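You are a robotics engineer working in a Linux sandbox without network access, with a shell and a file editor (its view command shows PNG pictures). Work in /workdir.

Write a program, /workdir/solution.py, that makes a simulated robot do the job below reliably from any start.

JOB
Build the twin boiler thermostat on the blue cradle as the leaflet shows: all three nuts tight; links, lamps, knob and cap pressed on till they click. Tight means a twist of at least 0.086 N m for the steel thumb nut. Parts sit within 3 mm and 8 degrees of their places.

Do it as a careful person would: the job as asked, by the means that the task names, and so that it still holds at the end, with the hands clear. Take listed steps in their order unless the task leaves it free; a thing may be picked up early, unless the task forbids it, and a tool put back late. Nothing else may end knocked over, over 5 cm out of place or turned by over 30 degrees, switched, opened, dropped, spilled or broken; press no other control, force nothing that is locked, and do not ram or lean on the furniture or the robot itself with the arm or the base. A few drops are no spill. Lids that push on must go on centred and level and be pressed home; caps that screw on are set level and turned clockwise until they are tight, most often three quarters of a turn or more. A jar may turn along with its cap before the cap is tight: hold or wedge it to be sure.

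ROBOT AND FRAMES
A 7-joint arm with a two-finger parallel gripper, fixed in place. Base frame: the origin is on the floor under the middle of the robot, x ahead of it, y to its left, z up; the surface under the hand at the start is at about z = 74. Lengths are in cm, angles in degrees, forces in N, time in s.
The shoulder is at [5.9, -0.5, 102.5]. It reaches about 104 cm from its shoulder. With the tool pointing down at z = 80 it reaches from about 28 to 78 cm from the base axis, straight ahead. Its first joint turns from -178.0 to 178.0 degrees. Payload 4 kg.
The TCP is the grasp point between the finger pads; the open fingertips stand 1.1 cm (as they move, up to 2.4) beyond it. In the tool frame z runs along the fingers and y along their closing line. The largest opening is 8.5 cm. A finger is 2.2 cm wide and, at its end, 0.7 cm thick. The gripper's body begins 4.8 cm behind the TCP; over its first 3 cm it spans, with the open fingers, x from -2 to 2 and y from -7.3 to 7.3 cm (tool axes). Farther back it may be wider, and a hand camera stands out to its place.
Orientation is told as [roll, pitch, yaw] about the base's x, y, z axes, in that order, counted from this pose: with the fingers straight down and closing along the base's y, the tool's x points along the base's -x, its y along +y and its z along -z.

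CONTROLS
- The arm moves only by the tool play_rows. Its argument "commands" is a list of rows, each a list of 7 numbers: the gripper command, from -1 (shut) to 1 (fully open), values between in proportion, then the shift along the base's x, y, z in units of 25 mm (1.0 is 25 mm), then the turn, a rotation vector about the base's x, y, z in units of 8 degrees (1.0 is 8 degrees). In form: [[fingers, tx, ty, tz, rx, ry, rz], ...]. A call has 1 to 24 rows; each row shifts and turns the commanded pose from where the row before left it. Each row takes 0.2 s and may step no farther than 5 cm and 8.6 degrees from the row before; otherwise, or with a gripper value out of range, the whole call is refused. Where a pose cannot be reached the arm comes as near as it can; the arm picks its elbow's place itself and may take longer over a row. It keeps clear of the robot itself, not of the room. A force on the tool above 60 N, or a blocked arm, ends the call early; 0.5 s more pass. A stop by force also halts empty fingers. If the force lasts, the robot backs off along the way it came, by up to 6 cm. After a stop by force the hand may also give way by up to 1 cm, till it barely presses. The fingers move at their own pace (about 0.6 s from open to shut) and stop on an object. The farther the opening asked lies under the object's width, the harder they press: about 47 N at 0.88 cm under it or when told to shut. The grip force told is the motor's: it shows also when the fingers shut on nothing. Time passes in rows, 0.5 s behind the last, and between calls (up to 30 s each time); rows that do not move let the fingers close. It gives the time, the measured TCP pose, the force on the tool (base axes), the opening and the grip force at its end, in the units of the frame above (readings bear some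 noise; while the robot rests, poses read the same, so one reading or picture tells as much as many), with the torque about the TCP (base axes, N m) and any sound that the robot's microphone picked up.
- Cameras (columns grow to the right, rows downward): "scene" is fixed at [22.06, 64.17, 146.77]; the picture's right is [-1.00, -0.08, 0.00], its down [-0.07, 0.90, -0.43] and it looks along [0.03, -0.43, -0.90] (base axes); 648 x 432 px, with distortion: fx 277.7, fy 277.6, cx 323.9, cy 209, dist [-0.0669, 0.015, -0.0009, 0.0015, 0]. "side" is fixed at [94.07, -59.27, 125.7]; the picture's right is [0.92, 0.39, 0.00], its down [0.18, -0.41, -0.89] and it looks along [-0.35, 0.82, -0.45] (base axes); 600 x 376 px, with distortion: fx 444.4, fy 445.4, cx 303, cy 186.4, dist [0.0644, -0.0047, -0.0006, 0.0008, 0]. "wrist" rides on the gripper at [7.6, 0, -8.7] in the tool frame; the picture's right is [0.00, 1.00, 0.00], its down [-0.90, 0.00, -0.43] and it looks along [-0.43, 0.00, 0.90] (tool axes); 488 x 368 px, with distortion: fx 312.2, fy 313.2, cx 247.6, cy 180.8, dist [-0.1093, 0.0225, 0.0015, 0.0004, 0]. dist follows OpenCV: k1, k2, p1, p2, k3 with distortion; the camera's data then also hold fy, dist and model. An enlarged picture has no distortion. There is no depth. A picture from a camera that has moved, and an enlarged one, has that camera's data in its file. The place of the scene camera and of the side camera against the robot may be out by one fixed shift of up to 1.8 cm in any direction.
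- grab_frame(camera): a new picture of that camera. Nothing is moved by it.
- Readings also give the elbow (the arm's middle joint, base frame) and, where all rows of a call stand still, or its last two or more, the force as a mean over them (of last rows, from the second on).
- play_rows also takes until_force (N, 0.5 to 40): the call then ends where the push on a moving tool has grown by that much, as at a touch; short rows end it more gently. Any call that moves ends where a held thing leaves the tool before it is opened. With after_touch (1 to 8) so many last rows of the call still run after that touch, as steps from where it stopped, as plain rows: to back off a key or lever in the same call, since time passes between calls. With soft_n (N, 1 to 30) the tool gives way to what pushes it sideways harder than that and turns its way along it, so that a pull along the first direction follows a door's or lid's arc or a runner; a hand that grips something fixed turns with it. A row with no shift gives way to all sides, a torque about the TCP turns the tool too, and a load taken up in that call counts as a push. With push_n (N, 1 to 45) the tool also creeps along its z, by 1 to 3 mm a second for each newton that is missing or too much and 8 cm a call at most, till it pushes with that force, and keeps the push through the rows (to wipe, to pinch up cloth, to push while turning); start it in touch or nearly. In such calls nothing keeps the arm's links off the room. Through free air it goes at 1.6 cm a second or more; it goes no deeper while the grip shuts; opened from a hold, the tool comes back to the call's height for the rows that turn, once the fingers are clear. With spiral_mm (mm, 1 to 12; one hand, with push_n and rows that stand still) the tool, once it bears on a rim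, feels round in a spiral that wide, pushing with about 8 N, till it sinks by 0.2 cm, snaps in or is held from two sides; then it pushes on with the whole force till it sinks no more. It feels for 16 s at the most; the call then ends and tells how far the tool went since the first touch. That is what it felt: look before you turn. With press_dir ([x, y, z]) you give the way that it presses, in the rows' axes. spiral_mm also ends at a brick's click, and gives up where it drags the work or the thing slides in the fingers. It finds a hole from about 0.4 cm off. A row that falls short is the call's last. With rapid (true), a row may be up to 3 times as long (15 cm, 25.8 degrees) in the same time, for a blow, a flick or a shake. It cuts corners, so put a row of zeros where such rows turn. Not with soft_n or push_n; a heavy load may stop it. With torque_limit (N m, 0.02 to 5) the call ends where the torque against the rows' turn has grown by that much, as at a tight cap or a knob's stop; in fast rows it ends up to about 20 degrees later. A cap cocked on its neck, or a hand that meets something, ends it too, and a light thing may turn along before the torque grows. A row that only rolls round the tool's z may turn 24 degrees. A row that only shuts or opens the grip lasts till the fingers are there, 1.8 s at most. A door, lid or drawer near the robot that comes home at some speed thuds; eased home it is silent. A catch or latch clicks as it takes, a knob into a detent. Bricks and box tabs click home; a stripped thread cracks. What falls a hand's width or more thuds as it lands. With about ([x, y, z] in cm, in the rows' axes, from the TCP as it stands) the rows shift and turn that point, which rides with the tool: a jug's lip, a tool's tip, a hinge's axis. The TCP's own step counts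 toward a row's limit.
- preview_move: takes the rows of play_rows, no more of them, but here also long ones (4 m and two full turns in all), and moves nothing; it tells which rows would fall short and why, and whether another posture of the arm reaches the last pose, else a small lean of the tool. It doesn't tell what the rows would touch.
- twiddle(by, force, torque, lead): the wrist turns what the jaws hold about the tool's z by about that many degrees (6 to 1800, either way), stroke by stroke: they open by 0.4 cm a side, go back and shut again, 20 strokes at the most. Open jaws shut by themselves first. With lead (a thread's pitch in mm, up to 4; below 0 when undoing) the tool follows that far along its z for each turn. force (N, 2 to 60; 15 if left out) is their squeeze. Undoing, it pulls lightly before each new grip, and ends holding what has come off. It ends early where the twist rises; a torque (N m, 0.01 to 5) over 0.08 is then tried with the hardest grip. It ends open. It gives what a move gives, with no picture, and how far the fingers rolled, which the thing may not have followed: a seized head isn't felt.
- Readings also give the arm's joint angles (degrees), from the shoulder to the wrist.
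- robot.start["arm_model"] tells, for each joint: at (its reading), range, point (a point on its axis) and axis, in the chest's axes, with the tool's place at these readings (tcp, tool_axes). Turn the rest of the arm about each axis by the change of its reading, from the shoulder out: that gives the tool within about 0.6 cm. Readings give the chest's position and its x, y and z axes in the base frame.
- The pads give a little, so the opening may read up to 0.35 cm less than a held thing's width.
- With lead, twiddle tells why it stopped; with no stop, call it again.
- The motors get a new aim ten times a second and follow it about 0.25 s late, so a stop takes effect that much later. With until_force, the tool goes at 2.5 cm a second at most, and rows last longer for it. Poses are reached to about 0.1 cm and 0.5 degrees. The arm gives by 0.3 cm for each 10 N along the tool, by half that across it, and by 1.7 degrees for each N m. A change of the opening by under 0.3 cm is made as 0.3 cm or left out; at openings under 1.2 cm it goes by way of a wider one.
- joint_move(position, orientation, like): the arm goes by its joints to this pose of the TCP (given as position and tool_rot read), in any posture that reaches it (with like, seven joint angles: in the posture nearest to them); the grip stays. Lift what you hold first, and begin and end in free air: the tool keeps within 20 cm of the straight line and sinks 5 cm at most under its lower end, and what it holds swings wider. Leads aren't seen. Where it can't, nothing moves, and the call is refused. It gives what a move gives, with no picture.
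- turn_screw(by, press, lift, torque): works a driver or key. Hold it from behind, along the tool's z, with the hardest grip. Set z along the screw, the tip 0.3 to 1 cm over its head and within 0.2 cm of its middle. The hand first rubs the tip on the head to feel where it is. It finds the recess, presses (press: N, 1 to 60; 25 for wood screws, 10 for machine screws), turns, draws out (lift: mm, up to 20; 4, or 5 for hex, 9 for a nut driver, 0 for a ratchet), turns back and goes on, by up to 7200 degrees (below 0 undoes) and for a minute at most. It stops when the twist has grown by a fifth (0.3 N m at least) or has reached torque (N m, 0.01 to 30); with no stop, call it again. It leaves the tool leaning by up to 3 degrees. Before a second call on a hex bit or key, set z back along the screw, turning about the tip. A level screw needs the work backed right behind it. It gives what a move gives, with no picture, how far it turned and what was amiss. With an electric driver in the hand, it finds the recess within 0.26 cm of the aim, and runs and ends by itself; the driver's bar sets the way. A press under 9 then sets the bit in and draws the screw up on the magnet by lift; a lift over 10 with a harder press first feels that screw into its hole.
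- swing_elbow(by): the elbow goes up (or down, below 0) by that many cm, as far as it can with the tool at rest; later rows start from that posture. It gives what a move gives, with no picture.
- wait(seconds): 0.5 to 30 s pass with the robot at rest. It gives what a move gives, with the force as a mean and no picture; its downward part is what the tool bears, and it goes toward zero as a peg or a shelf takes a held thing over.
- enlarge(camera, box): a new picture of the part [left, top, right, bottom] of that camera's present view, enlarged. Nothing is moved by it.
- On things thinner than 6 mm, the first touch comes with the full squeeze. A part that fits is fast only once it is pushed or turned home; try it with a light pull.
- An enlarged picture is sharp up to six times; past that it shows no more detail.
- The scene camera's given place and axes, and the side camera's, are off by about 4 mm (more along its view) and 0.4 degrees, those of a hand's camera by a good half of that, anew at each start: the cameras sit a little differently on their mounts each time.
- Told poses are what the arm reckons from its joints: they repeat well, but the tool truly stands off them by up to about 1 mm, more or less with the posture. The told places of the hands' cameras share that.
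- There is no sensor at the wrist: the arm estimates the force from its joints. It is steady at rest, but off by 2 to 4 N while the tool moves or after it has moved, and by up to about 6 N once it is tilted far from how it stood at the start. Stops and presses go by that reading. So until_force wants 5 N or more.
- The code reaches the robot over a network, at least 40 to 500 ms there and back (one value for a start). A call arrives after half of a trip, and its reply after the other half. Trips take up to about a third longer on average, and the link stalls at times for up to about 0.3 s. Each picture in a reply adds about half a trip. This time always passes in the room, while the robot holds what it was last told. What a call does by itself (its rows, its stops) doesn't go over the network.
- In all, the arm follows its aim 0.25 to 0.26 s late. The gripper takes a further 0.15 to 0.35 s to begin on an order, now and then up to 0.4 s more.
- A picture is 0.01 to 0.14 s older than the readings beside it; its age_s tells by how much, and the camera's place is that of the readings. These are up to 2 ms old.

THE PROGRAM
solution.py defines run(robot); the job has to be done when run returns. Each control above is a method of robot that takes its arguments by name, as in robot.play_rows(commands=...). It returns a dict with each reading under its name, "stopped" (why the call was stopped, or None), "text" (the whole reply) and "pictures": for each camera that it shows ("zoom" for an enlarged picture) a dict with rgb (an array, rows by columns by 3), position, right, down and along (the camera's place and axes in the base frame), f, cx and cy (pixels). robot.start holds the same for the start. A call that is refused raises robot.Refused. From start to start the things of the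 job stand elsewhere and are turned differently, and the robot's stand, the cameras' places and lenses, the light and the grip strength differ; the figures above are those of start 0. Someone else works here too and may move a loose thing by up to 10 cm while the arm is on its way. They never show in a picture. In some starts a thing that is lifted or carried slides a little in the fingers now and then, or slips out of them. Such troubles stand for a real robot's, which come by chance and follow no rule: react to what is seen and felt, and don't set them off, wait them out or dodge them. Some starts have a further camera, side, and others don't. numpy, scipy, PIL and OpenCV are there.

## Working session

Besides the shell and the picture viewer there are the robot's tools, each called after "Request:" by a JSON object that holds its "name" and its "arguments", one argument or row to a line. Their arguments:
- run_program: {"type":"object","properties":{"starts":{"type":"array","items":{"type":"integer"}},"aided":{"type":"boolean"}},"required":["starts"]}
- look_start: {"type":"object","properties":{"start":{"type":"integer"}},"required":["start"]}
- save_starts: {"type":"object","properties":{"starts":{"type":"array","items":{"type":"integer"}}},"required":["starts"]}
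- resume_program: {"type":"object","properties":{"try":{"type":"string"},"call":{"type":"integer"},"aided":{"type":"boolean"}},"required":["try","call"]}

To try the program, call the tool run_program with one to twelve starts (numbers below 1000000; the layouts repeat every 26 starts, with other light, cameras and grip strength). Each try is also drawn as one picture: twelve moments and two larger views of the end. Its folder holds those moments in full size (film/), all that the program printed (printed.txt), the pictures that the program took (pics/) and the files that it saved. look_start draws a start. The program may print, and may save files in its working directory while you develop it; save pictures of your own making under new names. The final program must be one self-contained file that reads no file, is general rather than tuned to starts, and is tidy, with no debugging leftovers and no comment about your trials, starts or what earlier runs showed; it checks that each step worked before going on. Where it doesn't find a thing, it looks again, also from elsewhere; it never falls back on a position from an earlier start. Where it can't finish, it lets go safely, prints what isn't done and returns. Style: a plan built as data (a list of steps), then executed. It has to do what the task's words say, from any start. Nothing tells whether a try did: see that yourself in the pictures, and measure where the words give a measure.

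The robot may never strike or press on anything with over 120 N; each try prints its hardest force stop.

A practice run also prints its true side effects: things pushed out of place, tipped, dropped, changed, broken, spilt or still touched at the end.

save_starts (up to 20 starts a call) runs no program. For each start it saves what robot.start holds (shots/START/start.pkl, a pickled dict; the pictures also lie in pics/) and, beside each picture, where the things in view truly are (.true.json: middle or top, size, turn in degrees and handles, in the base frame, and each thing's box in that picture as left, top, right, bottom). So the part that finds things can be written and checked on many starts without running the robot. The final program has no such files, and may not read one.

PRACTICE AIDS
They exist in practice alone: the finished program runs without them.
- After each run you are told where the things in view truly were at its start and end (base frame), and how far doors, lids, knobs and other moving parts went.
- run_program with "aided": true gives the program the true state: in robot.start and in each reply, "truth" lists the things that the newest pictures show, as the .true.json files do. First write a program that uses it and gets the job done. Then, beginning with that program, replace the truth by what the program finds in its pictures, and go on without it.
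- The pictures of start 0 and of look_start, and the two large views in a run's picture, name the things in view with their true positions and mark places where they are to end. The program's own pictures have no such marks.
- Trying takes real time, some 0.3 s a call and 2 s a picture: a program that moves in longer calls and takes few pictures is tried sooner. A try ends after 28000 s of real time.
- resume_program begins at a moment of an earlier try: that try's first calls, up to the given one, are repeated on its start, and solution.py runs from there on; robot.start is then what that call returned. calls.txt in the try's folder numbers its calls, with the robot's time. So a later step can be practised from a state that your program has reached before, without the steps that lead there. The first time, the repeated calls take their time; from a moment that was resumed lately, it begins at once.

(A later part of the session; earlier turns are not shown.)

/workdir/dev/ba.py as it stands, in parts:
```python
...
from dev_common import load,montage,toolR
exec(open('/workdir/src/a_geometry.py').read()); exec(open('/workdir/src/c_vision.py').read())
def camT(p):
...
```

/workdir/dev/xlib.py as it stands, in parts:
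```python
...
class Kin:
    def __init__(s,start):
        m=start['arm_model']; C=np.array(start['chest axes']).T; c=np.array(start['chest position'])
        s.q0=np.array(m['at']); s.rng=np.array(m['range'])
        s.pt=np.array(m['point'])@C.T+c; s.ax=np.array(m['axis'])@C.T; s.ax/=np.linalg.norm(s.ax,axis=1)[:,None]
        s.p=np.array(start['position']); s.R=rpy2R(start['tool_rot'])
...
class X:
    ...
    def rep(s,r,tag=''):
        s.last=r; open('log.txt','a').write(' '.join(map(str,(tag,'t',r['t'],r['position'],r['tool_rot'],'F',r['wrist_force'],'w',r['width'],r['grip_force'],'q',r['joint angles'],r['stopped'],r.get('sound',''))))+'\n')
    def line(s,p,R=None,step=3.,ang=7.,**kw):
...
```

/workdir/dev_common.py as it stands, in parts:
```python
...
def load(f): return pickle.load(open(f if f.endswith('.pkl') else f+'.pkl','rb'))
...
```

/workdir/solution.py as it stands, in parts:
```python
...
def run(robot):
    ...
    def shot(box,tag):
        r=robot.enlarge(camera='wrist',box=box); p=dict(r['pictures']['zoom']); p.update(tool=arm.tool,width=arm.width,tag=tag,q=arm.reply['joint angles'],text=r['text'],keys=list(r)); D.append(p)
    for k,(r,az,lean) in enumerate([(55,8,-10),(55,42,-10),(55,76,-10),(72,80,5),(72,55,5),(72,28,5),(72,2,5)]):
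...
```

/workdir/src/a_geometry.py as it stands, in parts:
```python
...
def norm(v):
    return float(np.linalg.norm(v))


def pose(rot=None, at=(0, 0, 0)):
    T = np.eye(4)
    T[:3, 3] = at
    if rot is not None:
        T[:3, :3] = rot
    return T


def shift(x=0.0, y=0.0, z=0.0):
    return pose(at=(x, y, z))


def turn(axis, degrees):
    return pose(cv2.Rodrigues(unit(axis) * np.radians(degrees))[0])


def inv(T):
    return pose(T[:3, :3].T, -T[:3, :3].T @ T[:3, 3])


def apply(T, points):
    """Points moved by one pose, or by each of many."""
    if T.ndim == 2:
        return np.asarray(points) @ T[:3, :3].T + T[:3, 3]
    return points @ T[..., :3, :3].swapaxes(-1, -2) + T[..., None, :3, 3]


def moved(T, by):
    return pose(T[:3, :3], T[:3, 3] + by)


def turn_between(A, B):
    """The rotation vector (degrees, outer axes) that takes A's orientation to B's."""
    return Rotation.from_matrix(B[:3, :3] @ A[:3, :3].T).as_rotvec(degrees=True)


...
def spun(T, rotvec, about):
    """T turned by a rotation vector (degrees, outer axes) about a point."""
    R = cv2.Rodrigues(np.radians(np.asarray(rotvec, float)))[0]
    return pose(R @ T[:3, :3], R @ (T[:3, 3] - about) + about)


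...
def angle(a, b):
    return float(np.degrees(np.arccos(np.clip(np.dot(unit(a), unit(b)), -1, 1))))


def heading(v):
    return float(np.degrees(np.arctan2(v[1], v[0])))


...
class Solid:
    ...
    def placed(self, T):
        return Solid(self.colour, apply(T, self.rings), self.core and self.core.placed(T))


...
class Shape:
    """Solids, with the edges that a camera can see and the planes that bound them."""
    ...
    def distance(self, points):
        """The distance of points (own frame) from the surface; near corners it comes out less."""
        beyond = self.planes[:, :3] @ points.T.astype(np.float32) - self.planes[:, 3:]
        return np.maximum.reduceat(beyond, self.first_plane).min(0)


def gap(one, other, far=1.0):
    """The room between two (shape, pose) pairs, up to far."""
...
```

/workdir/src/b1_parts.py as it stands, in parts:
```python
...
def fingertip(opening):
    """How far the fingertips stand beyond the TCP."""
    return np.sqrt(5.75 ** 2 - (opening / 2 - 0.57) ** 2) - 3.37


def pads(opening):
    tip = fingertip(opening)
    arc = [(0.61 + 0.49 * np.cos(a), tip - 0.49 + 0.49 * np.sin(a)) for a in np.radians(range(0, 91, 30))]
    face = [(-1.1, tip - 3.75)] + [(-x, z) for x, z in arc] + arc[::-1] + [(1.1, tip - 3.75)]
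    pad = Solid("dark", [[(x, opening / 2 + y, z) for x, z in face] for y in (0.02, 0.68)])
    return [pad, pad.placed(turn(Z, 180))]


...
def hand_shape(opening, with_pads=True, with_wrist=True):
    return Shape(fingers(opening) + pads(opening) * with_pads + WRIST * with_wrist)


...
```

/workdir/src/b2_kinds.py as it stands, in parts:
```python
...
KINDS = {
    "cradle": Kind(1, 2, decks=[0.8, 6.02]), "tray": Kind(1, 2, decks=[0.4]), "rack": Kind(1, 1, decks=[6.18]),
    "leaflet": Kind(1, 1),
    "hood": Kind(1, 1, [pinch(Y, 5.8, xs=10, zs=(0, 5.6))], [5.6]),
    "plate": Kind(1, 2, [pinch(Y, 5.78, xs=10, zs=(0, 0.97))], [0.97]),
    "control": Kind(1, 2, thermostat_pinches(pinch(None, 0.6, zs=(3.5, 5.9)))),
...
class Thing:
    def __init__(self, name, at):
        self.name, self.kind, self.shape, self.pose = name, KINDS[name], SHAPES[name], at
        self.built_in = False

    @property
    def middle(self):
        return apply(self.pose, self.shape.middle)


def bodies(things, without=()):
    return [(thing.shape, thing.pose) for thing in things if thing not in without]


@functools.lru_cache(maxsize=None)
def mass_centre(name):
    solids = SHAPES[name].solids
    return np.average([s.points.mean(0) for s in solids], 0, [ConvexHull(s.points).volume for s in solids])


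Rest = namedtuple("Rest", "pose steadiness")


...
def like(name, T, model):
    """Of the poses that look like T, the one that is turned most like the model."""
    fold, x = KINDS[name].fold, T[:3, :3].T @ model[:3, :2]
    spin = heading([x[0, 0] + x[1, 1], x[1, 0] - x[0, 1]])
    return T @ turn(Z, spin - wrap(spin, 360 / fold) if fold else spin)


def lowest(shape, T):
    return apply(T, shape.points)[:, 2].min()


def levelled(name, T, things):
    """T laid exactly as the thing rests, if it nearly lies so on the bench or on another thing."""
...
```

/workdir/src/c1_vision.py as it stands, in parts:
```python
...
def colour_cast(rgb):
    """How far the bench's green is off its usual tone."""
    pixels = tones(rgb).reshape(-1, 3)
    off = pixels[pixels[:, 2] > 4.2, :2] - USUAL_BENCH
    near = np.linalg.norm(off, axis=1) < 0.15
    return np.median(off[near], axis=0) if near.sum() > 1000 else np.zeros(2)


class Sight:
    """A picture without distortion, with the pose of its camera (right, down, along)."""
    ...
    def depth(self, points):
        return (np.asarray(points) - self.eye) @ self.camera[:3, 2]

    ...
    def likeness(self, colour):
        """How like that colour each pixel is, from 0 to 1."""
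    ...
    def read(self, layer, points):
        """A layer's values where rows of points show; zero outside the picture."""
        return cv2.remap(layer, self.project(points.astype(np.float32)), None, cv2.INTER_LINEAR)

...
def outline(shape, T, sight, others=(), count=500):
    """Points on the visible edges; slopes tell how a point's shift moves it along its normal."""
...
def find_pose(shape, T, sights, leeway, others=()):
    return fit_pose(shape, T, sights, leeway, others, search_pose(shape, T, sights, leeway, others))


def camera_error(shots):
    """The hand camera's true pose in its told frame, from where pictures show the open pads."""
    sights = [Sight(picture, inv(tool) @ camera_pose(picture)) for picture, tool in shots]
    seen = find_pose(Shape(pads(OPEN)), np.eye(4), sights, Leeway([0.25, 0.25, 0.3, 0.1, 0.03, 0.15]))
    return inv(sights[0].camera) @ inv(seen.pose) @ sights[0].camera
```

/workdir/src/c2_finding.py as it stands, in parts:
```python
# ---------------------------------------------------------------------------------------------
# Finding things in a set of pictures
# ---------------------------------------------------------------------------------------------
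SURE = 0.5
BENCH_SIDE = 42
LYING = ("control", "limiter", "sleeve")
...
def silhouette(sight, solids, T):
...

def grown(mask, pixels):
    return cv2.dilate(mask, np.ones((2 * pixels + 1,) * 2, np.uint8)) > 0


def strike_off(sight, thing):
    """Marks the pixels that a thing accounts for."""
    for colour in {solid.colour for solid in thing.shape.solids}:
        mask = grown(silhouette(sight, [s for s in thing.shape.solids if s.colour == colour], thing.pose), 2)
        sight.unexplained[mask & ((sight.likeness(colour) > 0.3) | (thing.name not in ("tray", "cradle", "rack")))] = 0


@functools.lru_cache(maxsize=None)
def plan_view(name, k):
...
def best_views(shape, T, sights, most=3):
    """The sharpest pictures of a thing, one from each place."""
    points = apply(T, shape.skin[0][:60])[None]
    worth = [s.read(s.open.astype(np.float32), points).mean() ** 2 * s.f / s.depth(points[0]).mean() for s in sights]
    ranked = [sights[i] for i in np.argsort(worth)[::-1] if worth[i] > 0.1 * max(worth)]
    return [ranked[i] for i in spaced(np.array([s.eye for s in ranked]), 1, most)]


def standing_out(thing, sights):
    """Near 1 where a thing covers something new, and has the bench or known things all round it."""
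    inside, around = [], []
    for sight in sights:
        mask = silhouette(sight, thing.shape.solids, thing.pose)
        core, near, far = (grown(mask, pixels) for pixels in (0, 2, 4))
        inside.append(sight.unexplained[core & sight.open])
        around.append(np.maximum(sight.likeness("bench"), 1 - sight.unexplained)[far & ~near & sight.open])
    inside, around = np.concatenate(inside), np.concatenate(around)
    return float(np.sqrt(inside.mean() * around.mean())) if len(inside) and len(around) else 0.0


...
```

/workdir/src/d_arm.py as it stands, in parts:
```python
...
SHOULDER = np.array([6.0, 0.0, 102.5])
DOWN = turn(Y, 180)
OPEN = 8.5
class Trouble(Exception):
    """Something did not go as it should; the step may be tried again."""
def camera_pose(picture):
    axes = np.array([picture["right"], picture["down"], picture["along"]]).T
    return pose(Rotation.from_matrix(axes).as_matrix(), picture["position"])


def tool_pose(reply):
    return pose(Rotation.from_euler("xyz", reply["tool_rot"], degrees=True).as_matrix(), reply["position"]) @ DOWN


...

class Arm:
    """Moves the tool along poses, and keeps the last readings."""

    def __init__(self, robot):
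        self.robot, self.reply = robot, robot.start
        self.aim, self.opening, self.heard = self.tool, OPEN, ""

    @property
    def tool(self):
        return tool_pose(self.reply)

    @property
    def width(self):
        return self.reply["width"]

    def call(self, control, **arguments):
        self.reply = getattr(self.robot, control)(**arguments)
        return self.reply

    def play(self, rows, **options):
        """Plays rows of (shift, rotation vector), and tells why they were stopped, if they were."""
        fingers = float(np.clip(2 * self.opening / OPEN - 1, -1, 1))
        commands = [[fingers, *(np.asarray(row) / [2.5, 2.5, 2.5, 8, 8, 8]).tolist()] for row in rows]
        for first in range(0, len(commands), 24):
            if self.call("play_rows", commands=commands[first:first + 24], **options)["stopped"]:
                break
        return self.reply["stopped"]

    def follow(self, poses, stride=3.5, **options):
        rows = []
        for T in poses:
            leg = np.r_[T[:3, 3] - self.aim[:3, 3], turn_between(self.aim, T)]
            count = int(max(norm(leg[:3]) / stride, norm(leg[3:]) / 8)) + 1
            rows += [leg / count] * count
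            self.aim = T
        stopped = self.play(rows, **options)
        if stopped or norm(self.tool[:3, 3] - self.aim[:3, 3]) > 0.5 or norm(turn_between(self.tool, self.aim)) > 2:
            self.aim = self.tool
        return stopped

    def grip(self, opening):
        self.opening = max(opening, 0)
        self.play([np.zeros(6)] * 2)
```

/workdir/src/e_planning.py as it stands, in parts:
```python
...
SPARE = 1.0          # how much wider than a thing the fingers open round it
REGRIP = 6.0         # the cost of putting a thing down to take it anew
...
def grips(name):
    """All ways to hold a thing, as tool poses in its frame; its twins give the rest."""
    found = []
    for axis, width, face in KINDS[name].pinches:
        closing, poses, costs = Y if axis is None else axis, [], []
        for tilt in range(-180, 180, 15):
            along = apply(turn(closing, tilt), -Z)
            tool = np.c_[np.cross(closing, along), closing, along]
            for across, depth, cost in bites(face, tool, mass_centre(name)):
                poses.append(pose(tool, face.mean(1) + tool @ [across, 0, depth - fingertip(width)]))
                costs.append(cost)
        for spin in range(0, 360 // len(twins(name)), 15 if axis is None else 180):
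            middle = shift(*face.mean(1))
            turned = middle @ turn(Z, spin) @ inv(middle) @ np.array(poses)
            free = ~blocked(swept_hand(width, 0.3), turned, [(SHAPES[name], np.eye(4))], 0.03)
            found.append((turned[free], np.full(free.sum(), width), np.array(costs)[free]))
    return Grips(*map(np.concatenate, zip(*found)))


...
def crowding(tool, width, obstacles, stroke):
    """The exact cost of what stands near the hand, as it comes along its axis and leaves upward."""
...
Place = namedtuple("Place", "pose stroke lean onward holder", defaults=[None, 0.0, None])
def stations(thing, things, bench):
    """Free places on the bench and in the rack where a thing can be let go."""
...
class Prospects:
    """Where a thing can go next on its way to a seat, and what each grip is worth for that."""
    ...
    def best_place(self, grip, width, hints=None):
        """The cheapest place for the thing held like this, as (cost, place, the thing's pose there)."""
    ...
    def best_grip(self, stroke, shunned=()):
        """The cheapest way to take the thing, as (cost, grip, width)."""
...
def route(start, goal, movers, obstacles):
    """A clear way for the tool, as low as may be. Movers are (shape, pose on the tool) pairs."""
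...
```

```bash
cd /workdir; python3 - <<'E'
p='/workdir/src/e_planning.py'; s=open(p).read()
a=s.index('@functools.lru_cache(maxsize=None)\ndef swept_hand'); b=s.index('@functools.lru_cache(maxsize=None)\ndef feelers')
s=s[:a]+'''@functools.lru_cache(maxsize=None)
def swept_hand(width):
    """The room that the hand takes as it shuts on that width."""
    reach = shift(z=fingertip(width) - fingertip(width + SPARE))
    return Shape([s.placed(reach) for s in fingers(width + SPARE) + pads(width + SPARE)] + pads(width) + WRIST)


'''+s[b:]
s=s.replace('swept_hand(width, 0.3)','hand_shape(width + 0.3)')
open(p,'w').write(s)
p='/workdir/src/c2_finding.py'; s=open(p).read()
s=s.replace('''def grown(mask, pixels):
    return cv2.dilate(mask, np.ones((2 * pixels + 1,) * 2, np.uint8)) > 0
''','''def grown(mask, pixels):
    return cv2.dilate(mask, np.ones((2 * pixels + 1,) * 2, np.uint8)) > 0


def fringe(sight, thing):
    """By how many pixels a thing's outline may be off."""
    return int(np.clip(0.12 * sight.f / max(sight.depth(thing.middle), 5), 2, 8))
''')
s=s.replace('''    for colour in {solid.colour for solid in thing.shape.solids}:
        mask = grown(silhouette(sight, [s for s in thing.shape.solids if s.colour == colour], thing.pose), 2)
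        sight.unexplained[mask & ((sight.likeness(colour) > 0.3) | (thing.name not in ("tray", "cradle", "rack")))] = 0
''','''    for colour in {solid.colour for solid in thing.shape.solids}:
        mask = silhouette(sight, [s for s in thing.shape.solids if s.colour == colour], thing.pose)
        if mask.any():
            mask = grown(mask, fringe(sight, thing))
            sight.unexplained[mask & (sight.likeness(colour) > 0.3) if thing.kind.decks else mask] = 0
''')
s=s.replace('(grown(mask, pixels) for pixels in (0, 2, 4))','(grown(mask, k * fringe(sight, thing)) for k in range(3))')
s=s.replace('SURE = 0.5\n','FOUND = 0.33\n')
open(p,'w').write(s)
p='/workdir/src/d_arm.py'; s=open(p).read()
s=s[:s.index('class Arm')]+'''class Arm:
    """Moves the tool along poses, and keeps the last readings."""

    def __init__(self, robot):
        self.robot, self.reply = robot, robot.start
        self.aim, self.opening = self.tool, OPEN

    @property
    def tool(self):
        return tool_pose(self.reply)

    @property
    def width(self):
        return self.reply["width"]

    def call(self, control, **arguments):
        self.reply = getattr(self.robot, control)(**arguments)
        return self.reply

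    def play(self, rows, **options):
        """Plays rows of (shift, rotation vector), and tells why they were stopped, if they were."""
        fingers = float(np.clip(2 * self.opening / OPEN - 1, -1, 1))
        commands = [[fingers, *(np.asarray(row) / [2.5, 2.5, 2.5, 8, 8, 8]).tolist()] for row in rows]
        for first in range(0, len(commands), 24):
            if self.call("play_rows", commands=commands[first:first + 24], **options)["stopped"]:
                break
        return self.reply["stopped"]

    def follow(self, poses, stride=3.5, **options):
        rows = []
        for T in poses:
            leg = np.r_[T[:3, 3] - self.aim[:3, 3], turn_between(self.aim, T)]
            count = int(max(norm(leg[:3]) / stride, norm(leg[3:]) / 8)) + 1
            rows += [leg / count] * count
            self.aim = T
        stopped = self.play(rows, **options)
        if stopped or distance(self.tool, self.aim) > 0.6 or norm(turn_between(self.tool, self.aim)) > 2:
            self.aim = self.tool
        return stopped

    def settle(self, T, within=0.04):
        """Brings the measured pose to T, by adding to the aim what it still lacks."""
        for _ in range(4):
            lack, twist = T[:3, 3] - self.tool[:3, 3], turn_between(self.tool, T)
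            if norm(lack) < within and norm(twist) < 8 * within:
                break
            self.follow([moved(spun(self.aim, twist, self.aim[:3, 3]), lack)], stride=1.5)

    def grip(self, opening):
        self.opening = float(np.clip(opening, 0, OPEN))
        self.play([np.zeros(6)] * 2)


class Eye:
    """The camera on the hand."""

    def __init__(self, arm):
        self.arm, self.lens = arm, arm.robot.start["pictures"]["wrist"]
        self.mount = inv(arm.tool) @ camera_pose(self.lens)
        self.error, self.cast = np.eye(4), np.zeros(2)

    def shoot(self, box=(0, 0, 1, 1)):
        """A picture of a part of the view, given in shares of its width and height."""
        box = np.round(np.tile(self.lens["rgb"].shape[1::-1], 2) * box).astype(int)
        picture = self.arm.robot.enlarge(camera="wrist", box=box.tolist())["pictures"]["zoom"]
        return picture, self.arm.tool, self.arm.width

    def develop(self, shot):
        picture, tool, width = shot
        return Sight(picture, camera_pose(picture) @ self.error,
                     [(hand_shape(round(width, 1), with_wrist=False), tool)], self.cast)

    def calibrate(self, shots):
        self.error = camera_error([(picture, tool) for picture, tool, _ in shots[:4]])
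        self.cast = colour_cast(np.concatenate([picture["rgb"] for picture, _, _ in shots]))

    def look_at(self, shape, T, margin=1.0):
        """An enlarged picture of a shape."""
        seen = apply(inv(self.arm.tool @ self.mount @ self.error) @ T, shape.points)
        flat = seen[:, :2] / seen[:, 2:].clip(2)
        flat = flat / (1 + 0.1 * (flat ** 2).sum(1, keepdims=True).clip(0, 1))
        size = np.array(self.lens["rgb"].shape[1::-1])
        shares = ((self.lens["f"] * flat + [self.lens["cx"], self.lens["cy"]]) / size).clip(0, 1)
        half = np.clip((np.ptp(shares, axis=0) / 2 + margin * self.lens["f"] / seen[:, 2].mean() / size).max(), 0.12, 0.5)
        centre = ((shares.min(0) + shares.max(0)) / 2).clip(half, 1 - half)
        return self.develop(self.shoot(np.r_[centre - half, centre + half]))

    def viewpoint(self, bearing, radius, height, lean):
        """The tool pose that has the camera there, leaning outward from straight down."""
        R = turn(Z, bearing + 180) @ turn(Y, angle(self.mount[:3, 2], Z) + lean) @ DOWN
        camera = apply(turn(Z, bearing), [radius, 0, 0]) + [*SHOULDER[:2], height]
        return moved(R, camera - apply(R, self.mount[:3, 3]))
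'''
open(p,'w').write(s)
p='/workdir/src/a_geometry.py'; s=open(p).read()
s=s.replace('''def turn_between''','''def distance(A, B):
    return norm(A[:3, 3] - B[:3, 3])


def turn_between''',1)
open(p,'w').write(s)
E
cat > src/g_builder.py <<'E'


# ---------------------------------------------------------------------------------------------
# Doing the steps
# ---------------------------------------------------------------------------------------------
SURVEY = [(8, 55, -10), (42, 55, -10), (76, 55, -10), (80, 72, 5), (55, 72, 5), (28, 72, 5), (2, 72, 5)]
TILES = [(0, 0.03, 0.575, 0.6), (0.425, 0.03, 1, 0.6)]
Hold = namedtuple("Hold", "thing grip width")


class Builder:
    def __init__(self, robot):
        self.arm = Arm(robot)
        self.eye = Eye(self.arm)
        self.things, self.built, self.hold, self.bench = [], {}, None, None

    def others(self, *things):
        return bodies(self.things, [*things] + [self.hold.thing] * 1 if self.hold else things)

    def loose(self, name=None):
        return [t for t in self.things if t.kind.pinches and not t.built_in and name in (None, t.name)]

    # ----- Moving --------------------------------------------------------------------------

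    def travel(self, goal):
        arm, movers = self.arm, [(hand_shape(round(max(self.arm.opening, self.arm.width), 1)), np.eye(4))]
        if self.hold:
            movers.append((self.hold.thing.shape, inv(self.hold.grip)))
        stopped = arm.follow(route(arm.aim, goal, movers, self.others()))
        self.check_hold()
        if stopped or distance(arm.tool, goal) > 1:
            raise Trouble(f"the arm did not arrive ({stopped})")

    def check_hold(self):
        if self.hold and self.arm.width < self.hold.width - 0.42:
            thing, self.hold = self.hold.thing, None
            self.things.remove(thing)
            raise Trouble(f"the {thing.name} slipped out of the fingers")

    # ----- Looking -------------------------------------------------------------------------

    def survey(self):
        """Looks over the whole bench, and takes stock."""
        shots = []
        self.arm.opening = OPEN
        for bearing, radius, lean in SURVEY:
            self.travel(self.eye.viewpoint(bearing, radius, TABLE + 44, lean))
            shots += [self.eye.shoot(box) for box in [(0, 0, 1, 1)] + TILES]
        if not self.things:
            self.eye.calibrate(shots[::3])
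        self.take_stock([self.eye.develop(shot) for shot in shots])

    def take_stock(self, sights):
        """Drops the things that aren't where they were, and adds the missing ones that show."""
        for thing in [t for t in self.things if not t.built_in and t.name != "leaflet"]:
            views = best_views(thing.shape, thing.pose, sights)
            fit = fit_pose(thing.shape, thing.pose, views, Leeway([0.15] * 3 + [0.5] * 3), self.others(thing))
            if fit.shown > 0.6 and fit.quality < FOUND + 0.1:
                self.things.remove(thing)
        for thing, sight in itertools.product(self.things, sights):
            strike_off(sight, thing)
        for fallen, (name, kind) in itertools.product((False, True), KINDS.items()):
            for _ in range(kind.count - sum(t.name == name for t in self.things)):
                matches = find(name, sights, self.things, fallen)
                if not matches or matches[0].quality < FOUND:
                    break
                thing = Thing(name, matches[0].pose)
                self.place_model(thing, matches[0].pose, next((t.pose for t in self.things if t.name == "tray"), thing.pose))
                self.things.append(thing)
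                for sight in sights:
                    strike_off(sight, thing)

    def place_model(self, thing, T, model):
        """Takes over a measured pose, laid level if it nearly is, and turned like the model."""
        level = levelled(thing.name, T, [t for t in self.things if t is not thing])
        thing.pose = like(thing.name, T if level is None else level, model)
        return level is not None

    def relocate(self, thing):
        """Measures a loose thing anew from where the hand is, and tells if it is there."""
        sight, others = self.eye.look_at(thing.shape, thing.pose, 1.5), self.others(thing)
        lean = 1.0 if levelled(thing.name, thing.pose, self.things) is not None else 4.0
        fit = find_pose(thing.shape, thing.pose, [sight], Leeway([0.35, 0.35, 0.2, lean, lean, 5]), others)
        if fit.quality < 0.5:
            return False
        if self.place_model(thing, fit.pose, thing.pose):
            flat = fit_pose(thing.shape, thing.pose, [sight], Leeway([0.3, 0.3, 0.03, 0.02, 0.02, 3]), others)
            thing.pose = like(thing.name, flat.pose, thing.pose)
        return True

    def examine(self, thing):
        """Looks at a loose thing from above, to tell which way it lies."""
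        x, y, _ = thing.middle - SHOULDER
        self.arm.opening = OPEN
        lean = float(np.clip(1.5 * (np.hypot(x, y) - 68), 0, 30))
        height = 24 + 0.5 * thing.shape.radius
        self.travel(self.eye.viewpoint(heading([x, y]), np.hypot(x, y) - 2 - height * np.tan(np.radians(lean)),
                                       thing.middle[2] + height, lean))
        sight, rest = self.eye.look_at(thing.shape, thing.pose, 3), [t for t in self.things if t is not thing]
        for other in rest:
            strike_off(sight, other)
        matches = find(thing.name, [sight], rest, thing.pose[2, 2] < 0.9, thing.middle)
        if not matches or matches[0].quality < FOUND:
            self.things.remove(thing)
            self.take_stock([self.eye.develop(self.eye.shoot())])
            raise Trouble(f"the {thing.name} is not where it was")
        self.place_model(thing, matches[0].pose, thing.pose)
        thing.examined = True

    def measure_hold(self):
        """Measures how the thing lies in the fingers."""
        thing, grip, width = self.hold
        T = self.arm.tool @ inv(grip)
        sight, axes = self.eye.look_at(thing.shape, T), self.arm.tool[:3, :3]
        stay = fit_pose(thing.shape, T, [sight], Leeway([0.15, 0.05, 0.1, 0.5, 1.0, 1.0], axes), self.others())
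        slid = find_pose(thing.shape, T, [sight], Leeway([0.5, 0.1, 0.5, 2, 10, 4], axes), self.others())
        fit = slid if slid.support > stay.support + 0.08 else stay
        self.hold = Hold(thing, inv(like(thing.name, fit.pose, T) if not thing.kind.fold else fit.pose) @ self.arm.tool, width)
        return fit

    def measure_holder(self, holder):
        """Measures what a thing is to go on, from the posture in which it will be put there."""
        group = [t for t in self.things if t.built_in] if holder.built_in else [holder]
        main = next(t for name in ("hood", "plate", "cradle", holder.name) for t in group if t.name == name)
        held = [(self.hold.thing.shape, self.arm.tool @ inv(self.hold.grip))] if self.hold else []
        for body, moving, leeway in ((main, group, [0.2, 0.2, 0.06, 0.1, 0.1, 0.5]), (holder, [holder], [0.05, 0.05, 0.03, 0.2, 0.2, 1])):
            sight, others = self.eye.look_at(body.shape, body.pose), self.others(body) + held
            fit = (find_pose if body is main else fit_pose)(body.shape, body.pose, [sight], Leeway(leeway), others)
            if fit.support < 0.35:
                raise Trouble(f"the {body.name} does not show where it should")
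            change = fit.pose @ inv(body.pose)
            for thing in moving:
                thing.pose = change @ thing.pose
            if holder is main:
                break

    # ----- Taking and putting --------------------------------------------------------------

    def way_out(self, thing):
        """How far a thing must rise to be free."""
        return max([0] + [t.pose[2, 3] + t.shape.high[2] - lowest(thing.shape, thing.pose) for t in self.things
                          if t is not thing and gap((thing.shape, thing.pose), (t.shape, t.pose)) < -0.15]) + 1.5

    def choose_grip(self, thing, seat):
        choice = (np.inf,)
        if seat:
            prospects = Prospects(thing, self.things, seat, [])
            choice = prospects.best_grip(self.way_out(thing), thing.shunned)
        if choice[0] > REGRIP + 3:
            prospects = Prospects(thing, self.things, seat, stations(thing, self.things, self.bench))
            choice = prospects.best_grip(self.way_out(thing), thing.shunned)
        return choice[1:]

    def take(self, thing, seat):
        """Takes hold of a thing in a way that suits the seat, and lifts it."""
        arm = self.arm
        for _ in range(4):
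            if thing.pose[2, 2] < 0.9 and not thing.examined:
                self.examine(thing)
            grip, width = self.choose_grip(thing, seat)
            if grip is None:
                raise Trouble(f"the {thing.name} cannot be taken where it lies")
            planned, arm.opening = thing.pose @ grip, width + SPARE
            self.travel(planned @ shift(z=-5))
            if not self.relocate(thing):
                self.examine(thing)
            elif (distance(thing.pose @ grip, planned) < 1.0
                  and np.isfinite(crowding(thing.pose @ grip, width, self.others(thing), 1.5))):
                break
        else:
            raise Trouble(f"the {thing.name} is hard to make out")
        tool = thing.pose @ grip
        arm.follow([tool @ shift(z=-2.5)])
        if arm.follow([tool], stride=0.5, until_force=9):
            arm.follow([tool @ shift(z=-5)])
            thing.examined = False
            raise Trouble(f"the fingers met something on their way to the {thing.name}")
        arm.settle(tool, 0.07)
        arm.grip(width - 0.9)
        if abs(arm.width - width + 0.1) > 0.32:
            arm.grip(width + SPARE)
            arm.follow([tool @ shift(z=-5)])
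            thing.examined = False
            raise Trouble(f"the fingers did not close on the {thing.name} as they should")
        self.hold = Hold(thing, inv(thing.pose) @ tool @ shift(*(inv(tool) @ arm.tool)[:3, 3] * [1, 0, 1]), width)
        arm.follow([moved(tool, self.way_out(thing) * Z)], stride=1.0)
        self.check_hold()

    def bring(self, seat):
        """Carries the held thing over the seat, or over a place on the way to it, and lines it up."""
        thing, arm = self.hold.thing, self.arm
        for _ in range(3):
            cost, place, T = Prospects(thing, self.things, seat, []).best_place(*self.hold[1:]) if seat else (np.inf, None, None)
            if cost > REGRIP + 3:
                detours = stations(thing, self.things, self.bench)
                cost, place, T = Prospects(thing, self.things, seat, detours).best_place(*self.hold[1:])
            if place is None:
                raise Trouble(f"there is no place for the {thing.name} as it is held")
            self.travel(moved(T, (place.stroke + 1.5) * Z) @ self.hold.grip)
            if place.holder:
                on_holder = inv(place.holder.pose) @ T
                self.measure_holder(place.holder)
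                T = place.holder.pose @ on_holder
                seat = seat._replace(pose=T @ inv(like(thing.name, T, seat.pose)) @ T) if False else seat
            self.measure_hold()
            if np.isfinite(crowding(T @ self.hold.grip, self.hold.width, self.others(), place.stroke)):
                arm.settle(moved(T, (place.stroke + 0.35) * Z) @ self.hold.grip)
                return place, T
        raise Trouble(f"the {thing.name} keeps shifting in the fingers")

    def height_over(self, T):
        return (self.arm.tool @ inv(self.hold.grip))[2, 3] - T[2, 3]

    def lower(self, T, stroke):
        """Lowers the held thing till it touches, and tells how far above the pose T it has stopped."""
        arm = self.arm
        for height, stride in ((stroke - 0.5, 0.15), (0.3, 0.5), (-0.35, 0.12)):
            if 0 < self.height_over(T) - height and height > -0.36:
                if arm.follow([moved(arm.aim, (height - self.height_over(T)) * Z)], stride, until_force=7):
                    break
        self.check_hold()
        return self.height_over(T)

    def let_go(self, T):
        thing, _, width = self.hold
        self.arm.grip(width + 0.7)
        thing.pose, self.hold = T, None
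        self.arm.follow([self.arm.aim @ shift(z=-5)], stride=1.5)

    def move(self, thing, seat):
        """Takes a thing to its seat, by way of other places if it has to be taken anew."""
        for _ in range(4):
            self.take(thing, seat)
            place, T = self.bring(seat)
            left = self.lower(T, place.stroke)
            if place is seat:
                return T, left
            self.let_go(T)
            if seat is None:
                return T, left
        raise Trouble(f"the {thing.name} could not be turned the right way")

    def do(self, step):
        holder = self.built[step.holder]
        seat = Place(holder.pose @ step.seat, step.stroke, LEAN[step.finish], holder=holder)
        if not self.loose(step.part):
            self.survey()
        if not self.loose(step.part):
            raise Trouble(f"no {step.part} is to be seen")
        thing = min(self.loose(step.part), key=lambda t: norm(t.middle - holder.middle))
        T, left = self.move(thing, seat)
        self.finish(step, T, left)
        self.let_go(T)
        thing.pose, thing.built_in, self.built[step.label] = like(thing.name, T, seat.pose), True, thing

    def finish(self, step, T, left):
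        pass

    def begin(self):
        self.survey()
        cradle = self.built["cradle"] = next(t for t in self.things if t.name == "cradle")
        cradle.built_in = True
        self.bench = cv2.convexHull(np.vstack([apply(t.pose, t.shape.points)[:, :2] for t in self.things]).astype(np.float32))


def run(robot):
    builder = Builder(robot)
    builder.begin()
    for step in PLAN:
        builder.do(step)
E
python3 - <<'E'
p='/workdir/src/b2_kinds.py'; s=open(p).read()
s=s.replace("        self.built_in = False\n","        self.built_in, self.examined, self.shunned = False, False, []\n")
open(p,'w').write(s)
p='/workdir/src/g_builder.py'; s=open(p).read()
s=s.replace("                seat = seat._replace(pose=T @ inv(like(thing.name, T, seat.pose)) @ T) if False else seat\n","")
s=s.replace("return bodies(self.things, [*things] + [self.hold.thing] * 1 if self.hold else things)","return bodies(self.things, things + (self.hold[:1] if self.hold else ()))")
open(p,'w').write(s)
E
cat > dev/tail.py <<'E'


# ===== DEV ONLY =====
import pickle, time, sys, traceback
np.set_printoptions(precision=2, suppress=True, linewidth=200)
LOG = open('log.txt', 'w', buffering=1); T0 = time.time(); STATE = dict(calls=0, pic=0, depth=0)
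def log(*a): print(' ' * STATE['depth'] + ' '.join(str(x) for x in a), file=LOG)
def rel(A, B): D = inv(A) @ B; return np.r_[D[:3, 3], turn_between(np.eye(4), D)]
class Spy:
    def __init__(s, r): s.r, s.start, s.Refused = r, r.start, r.Refused
    def __getattr__(s, k):
        def f(**a):
            r = getattr(s.r, k)(**a); STATE['calls'] += 1
            if k != 'enlarge':
                o = {x: y for x, y in a.items() if x != 'commands'}
                extra = [l for l in r['text'].split('\n') if l.split(':')[0] not in ('t', 'position', 'tool_rot', 'wrist_force', 'moment', 'width', 'grip_force', 'joint angles', 'elbow', 'chest position', 'chest axes')]
                log('#%d' % STATE['calls'], k[:4], len(a.get('commands', ())), o or '', 't%.0f' % r['t'], r['position'], 'F', r['wrist_force'], 'M', r['moment'], 'w', r['width'], r['grip_force'], 'j3 %.0f' % r['joint angles'][2], ' '.join(extra)[:400])
            return r
        return f
def _wrap(cls, name):
    f = getattr(cls, name)
    def g(self, *a, **k):
        log('>', name, *[getattr(x, 'label', None) or x.name for x in a if hasattr(x, 'name') or hasattr(x, 'label')], '(%.0fs)' % (time.time() - T0)); STATE['depth'] += 1
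        try: r = f(self, *a, **k)
        except Trouble as e: log('!', name, e); raise
        finally: STATE['depth'] -= 1
        if isinstance(r, (float, bool, np.floating, np.bool_)): log('=', name, np.round(r, 2))
        return r
    setattr(cls, name, g)
for _n in list(vars(Builder)):
    if callable(getattr(Builder, _n)) and not _n.startswith('_') and _n not in ('others', 'loose', 'check_hold', 'place_model', 'way_out', 'height_over', 'travel', 'seat_of', 'named', 'misfit'): _wrap(Builder, _n)
_fit, _find = fit_pose, find
def fit_pose(shape, T, sights, leeway, others=(), start=None):
    r = _fit(shape, T, sights, leeway, others, start)
    name = next((k for k, v in SHAPES.items() if v is shape), None)
    if not STATE.get('quiet') and name and len(sights) == 1:
        STATE['pic'] += 1; s = sights[0]
        im = (255 * (s.rgb[..., ::-1] / 255.) ** (1 / 1.4)).astype(np.uint8).copy()
        for u, v in outline(shape, r.pose, s, others).pixels.round().astype(int): im[v, u:u + 2] = (255, 255, 0)
        cv2.putText(im, '%d %s q%.2f s%.2f' % (STATE['pic'], name, r.quality, r.support), (3, 14), 0, .5, (0, 255, 255))
        cv2.imwrite('f%03d.jpg' % STATE['pic'], im)
        if DEV.get('keep'): pickle.dump(dict(name=name, T=T, pose=r.pose, rgb=s.rgb, f=s.f, cx=s.centre[0], cy=s.centre[1], camera=s.camera, tool=s.cover[0][1], width=STATE['b'].arm.width, cast=STATE['b'].eye.cast, leeway=tuple(leeway), others=[(next(k for k, v in SHAPES.items() if v is a), b) for a, b in others]), open('f%03d.pkl' % STATE['pic'], 'wb'))
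        m = apply(T, shape.middle)
        log('f%03d' % STATE['pic'], name, 'q%.2f s%.2f v%.2f' % (r.quality, r.support, r.shown), np.r_[(apply(r.pose, shape.middle) - m) @ leeway.axes, turn_between(T, r.pose) @ leeway.axes])
    return r
def find(name, sights, things, *a, **k):
    STATE['quiet'] = True
    try: M = _find(name, sights, things, *a, **k)
    finally: STATE['quiet'] = False
    log('find', name, a[:1], [round(f.quality, 2) for f in M[:3]], *((apply(M[0].pose, SHAPES[name].middle), M[0].pose[2, :3]) if M else ()))
    return M
def save(b, tag):
    pickle.dump(dict(calls=STATE['calls'], things=[dict(vars(t), kind=None, shape=None) for t in b.things], built={k: b.things.index(t) for k, t in b.built.items()}, bench=b.bench, aim=b.arm.aim, opening=b.arm.opening,
                     eye={k: v for k, v in vars(b.eye).items() if k != 'arm'}, reply={k: v for k, v in b.arm.reply.items() if k != 'pictures'}), open('state_%s.pkl' % tag, 'wb'))
    log('STATE', tag, 'call', STATE['calls'])
_do, _init, _begin, _run = Builder.do, Builder.__init__, Builder.begin, run
class Stop(BaseException): pass
def do(self, step, *a):
    k = PLAN.index(step)
    if k >= DEV.get('stop', 99): raise Stop()
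    if k < DEV.get('first', 0): return
    if STATE.get('saved') != k and not self.hold: save(self, k); STATE['saved'] = k
    return _do(self, step, *a)
def init(self, robot):
    STATE['b'] = self
    if 'state' in DEV:
        S = pickle.load(open(DEV['state'], 'rb')); robot.start = dict(S['reply'], pictures={'wrist': S['eye']['lens']}); STATE['calls'] = S['calls']
    _init(self, robot)
    if 'state' in DEV:
        vars(self.eye).update(S['eye']); self.arm.aim, self.arm.opening, self.bench = S['aim'], S['opening'], S['bench']
        for d in S['things']:
            t = Thing(d['name'], d['pose']); vars(t).update({k: v for k, v in d.items() if v is not None}); self.things.append(t)
        self.built = {k: self.things[i] for k, i in S['built'].items()}
Builder.do, Builder.__init__, Builder.begin = do, init, lambda self: None if 'state' in DEV else _begin(self)
def run(robot):
    try: _run(Spy(robot))
    except Stop: pass
    except Exception: log(traceback.format_exc()); print(traceback.format_exc()[-400:])
    if 'extra' in globals(): extra(STATE['b'])
    print('real %.0f s, calls %d' % (time.time() - T0, STATE['calls']))
E
cat > build.sh <<'E'
#!/bin/bash
# ./build.sh            -> final solution.py
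# ./build.sh "dict(..)" [extra.py] -> with the dev tail
cd /workdir
cat src/*.py > solution.py
if [ -n "$1" ]; then printf '\n\nDEV = %s\n' "$1" >> solution.py; cat dev/tail.py $2 >> solution.py; fi
python3 -c "import ast;ast.parse(open('solution.py').read())"
E
chmod +x build.sh; ./build.sh "dict(stop=7,keep=1)"; python3 plan_t.py 12 | head -12
```

```text
   off-rest control 73.32 [-0.99  0.11 -0.03]
   off-rest green lamp 79.57 [ 0.   -0.01  1.  ]
   off-rest red lamp 79.62 [-0. -0.  1.]
12 back plate 0.2s 1.1 w5.8 tilt0>tilt0 seat tip0.37
12 left sleeve 0.5s 3.6 w1.7 tilt15>tilt14 seat tip5.57
12 right sleeve 0.3s 3.1 w1.7 tilt0>tilt0 seat tip5.45
12 left gland 0.2s 4.2 w3.0 tilt15>tilt14 seat tip1.58
12 right gland 0.2s 3.9 w3.0 tilt0>tilt0 seat tip1.60
12 left terminal block 0.3s 1.6 w3.6 tilt0>tilt0 seat tip0.70
12 right terminal block 0.1s 1.6 w3.6 tilt0>tilt0 seat tip0.70
12 left link 0.2s 1.0 w2.6 tilt0>tilt0 seat tip0.47
12 right link 0.1s 1.0 w2.6 tilt0>tilt0 seat tip0.47Traceback (most recent call last):
  File "/workdir/plan_t.py", line 26, in <module>
    print(n,st.label,'%.1fs'%(time.time()-t0),' ; '.join(log),flush=True)
    ~~~~~^^^^^^^^^^^^^^^^^^^^^^^^^^^^^^^^^^^^^^^^^^^^^^^^^^^^^^^^^^^^^^^^
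BrokenPipeError: [Errno 32] Broken pipe
Exception ignored on flushing sys.stdout:
BrokenPipeError: [Errno 32] Broken pipe
```

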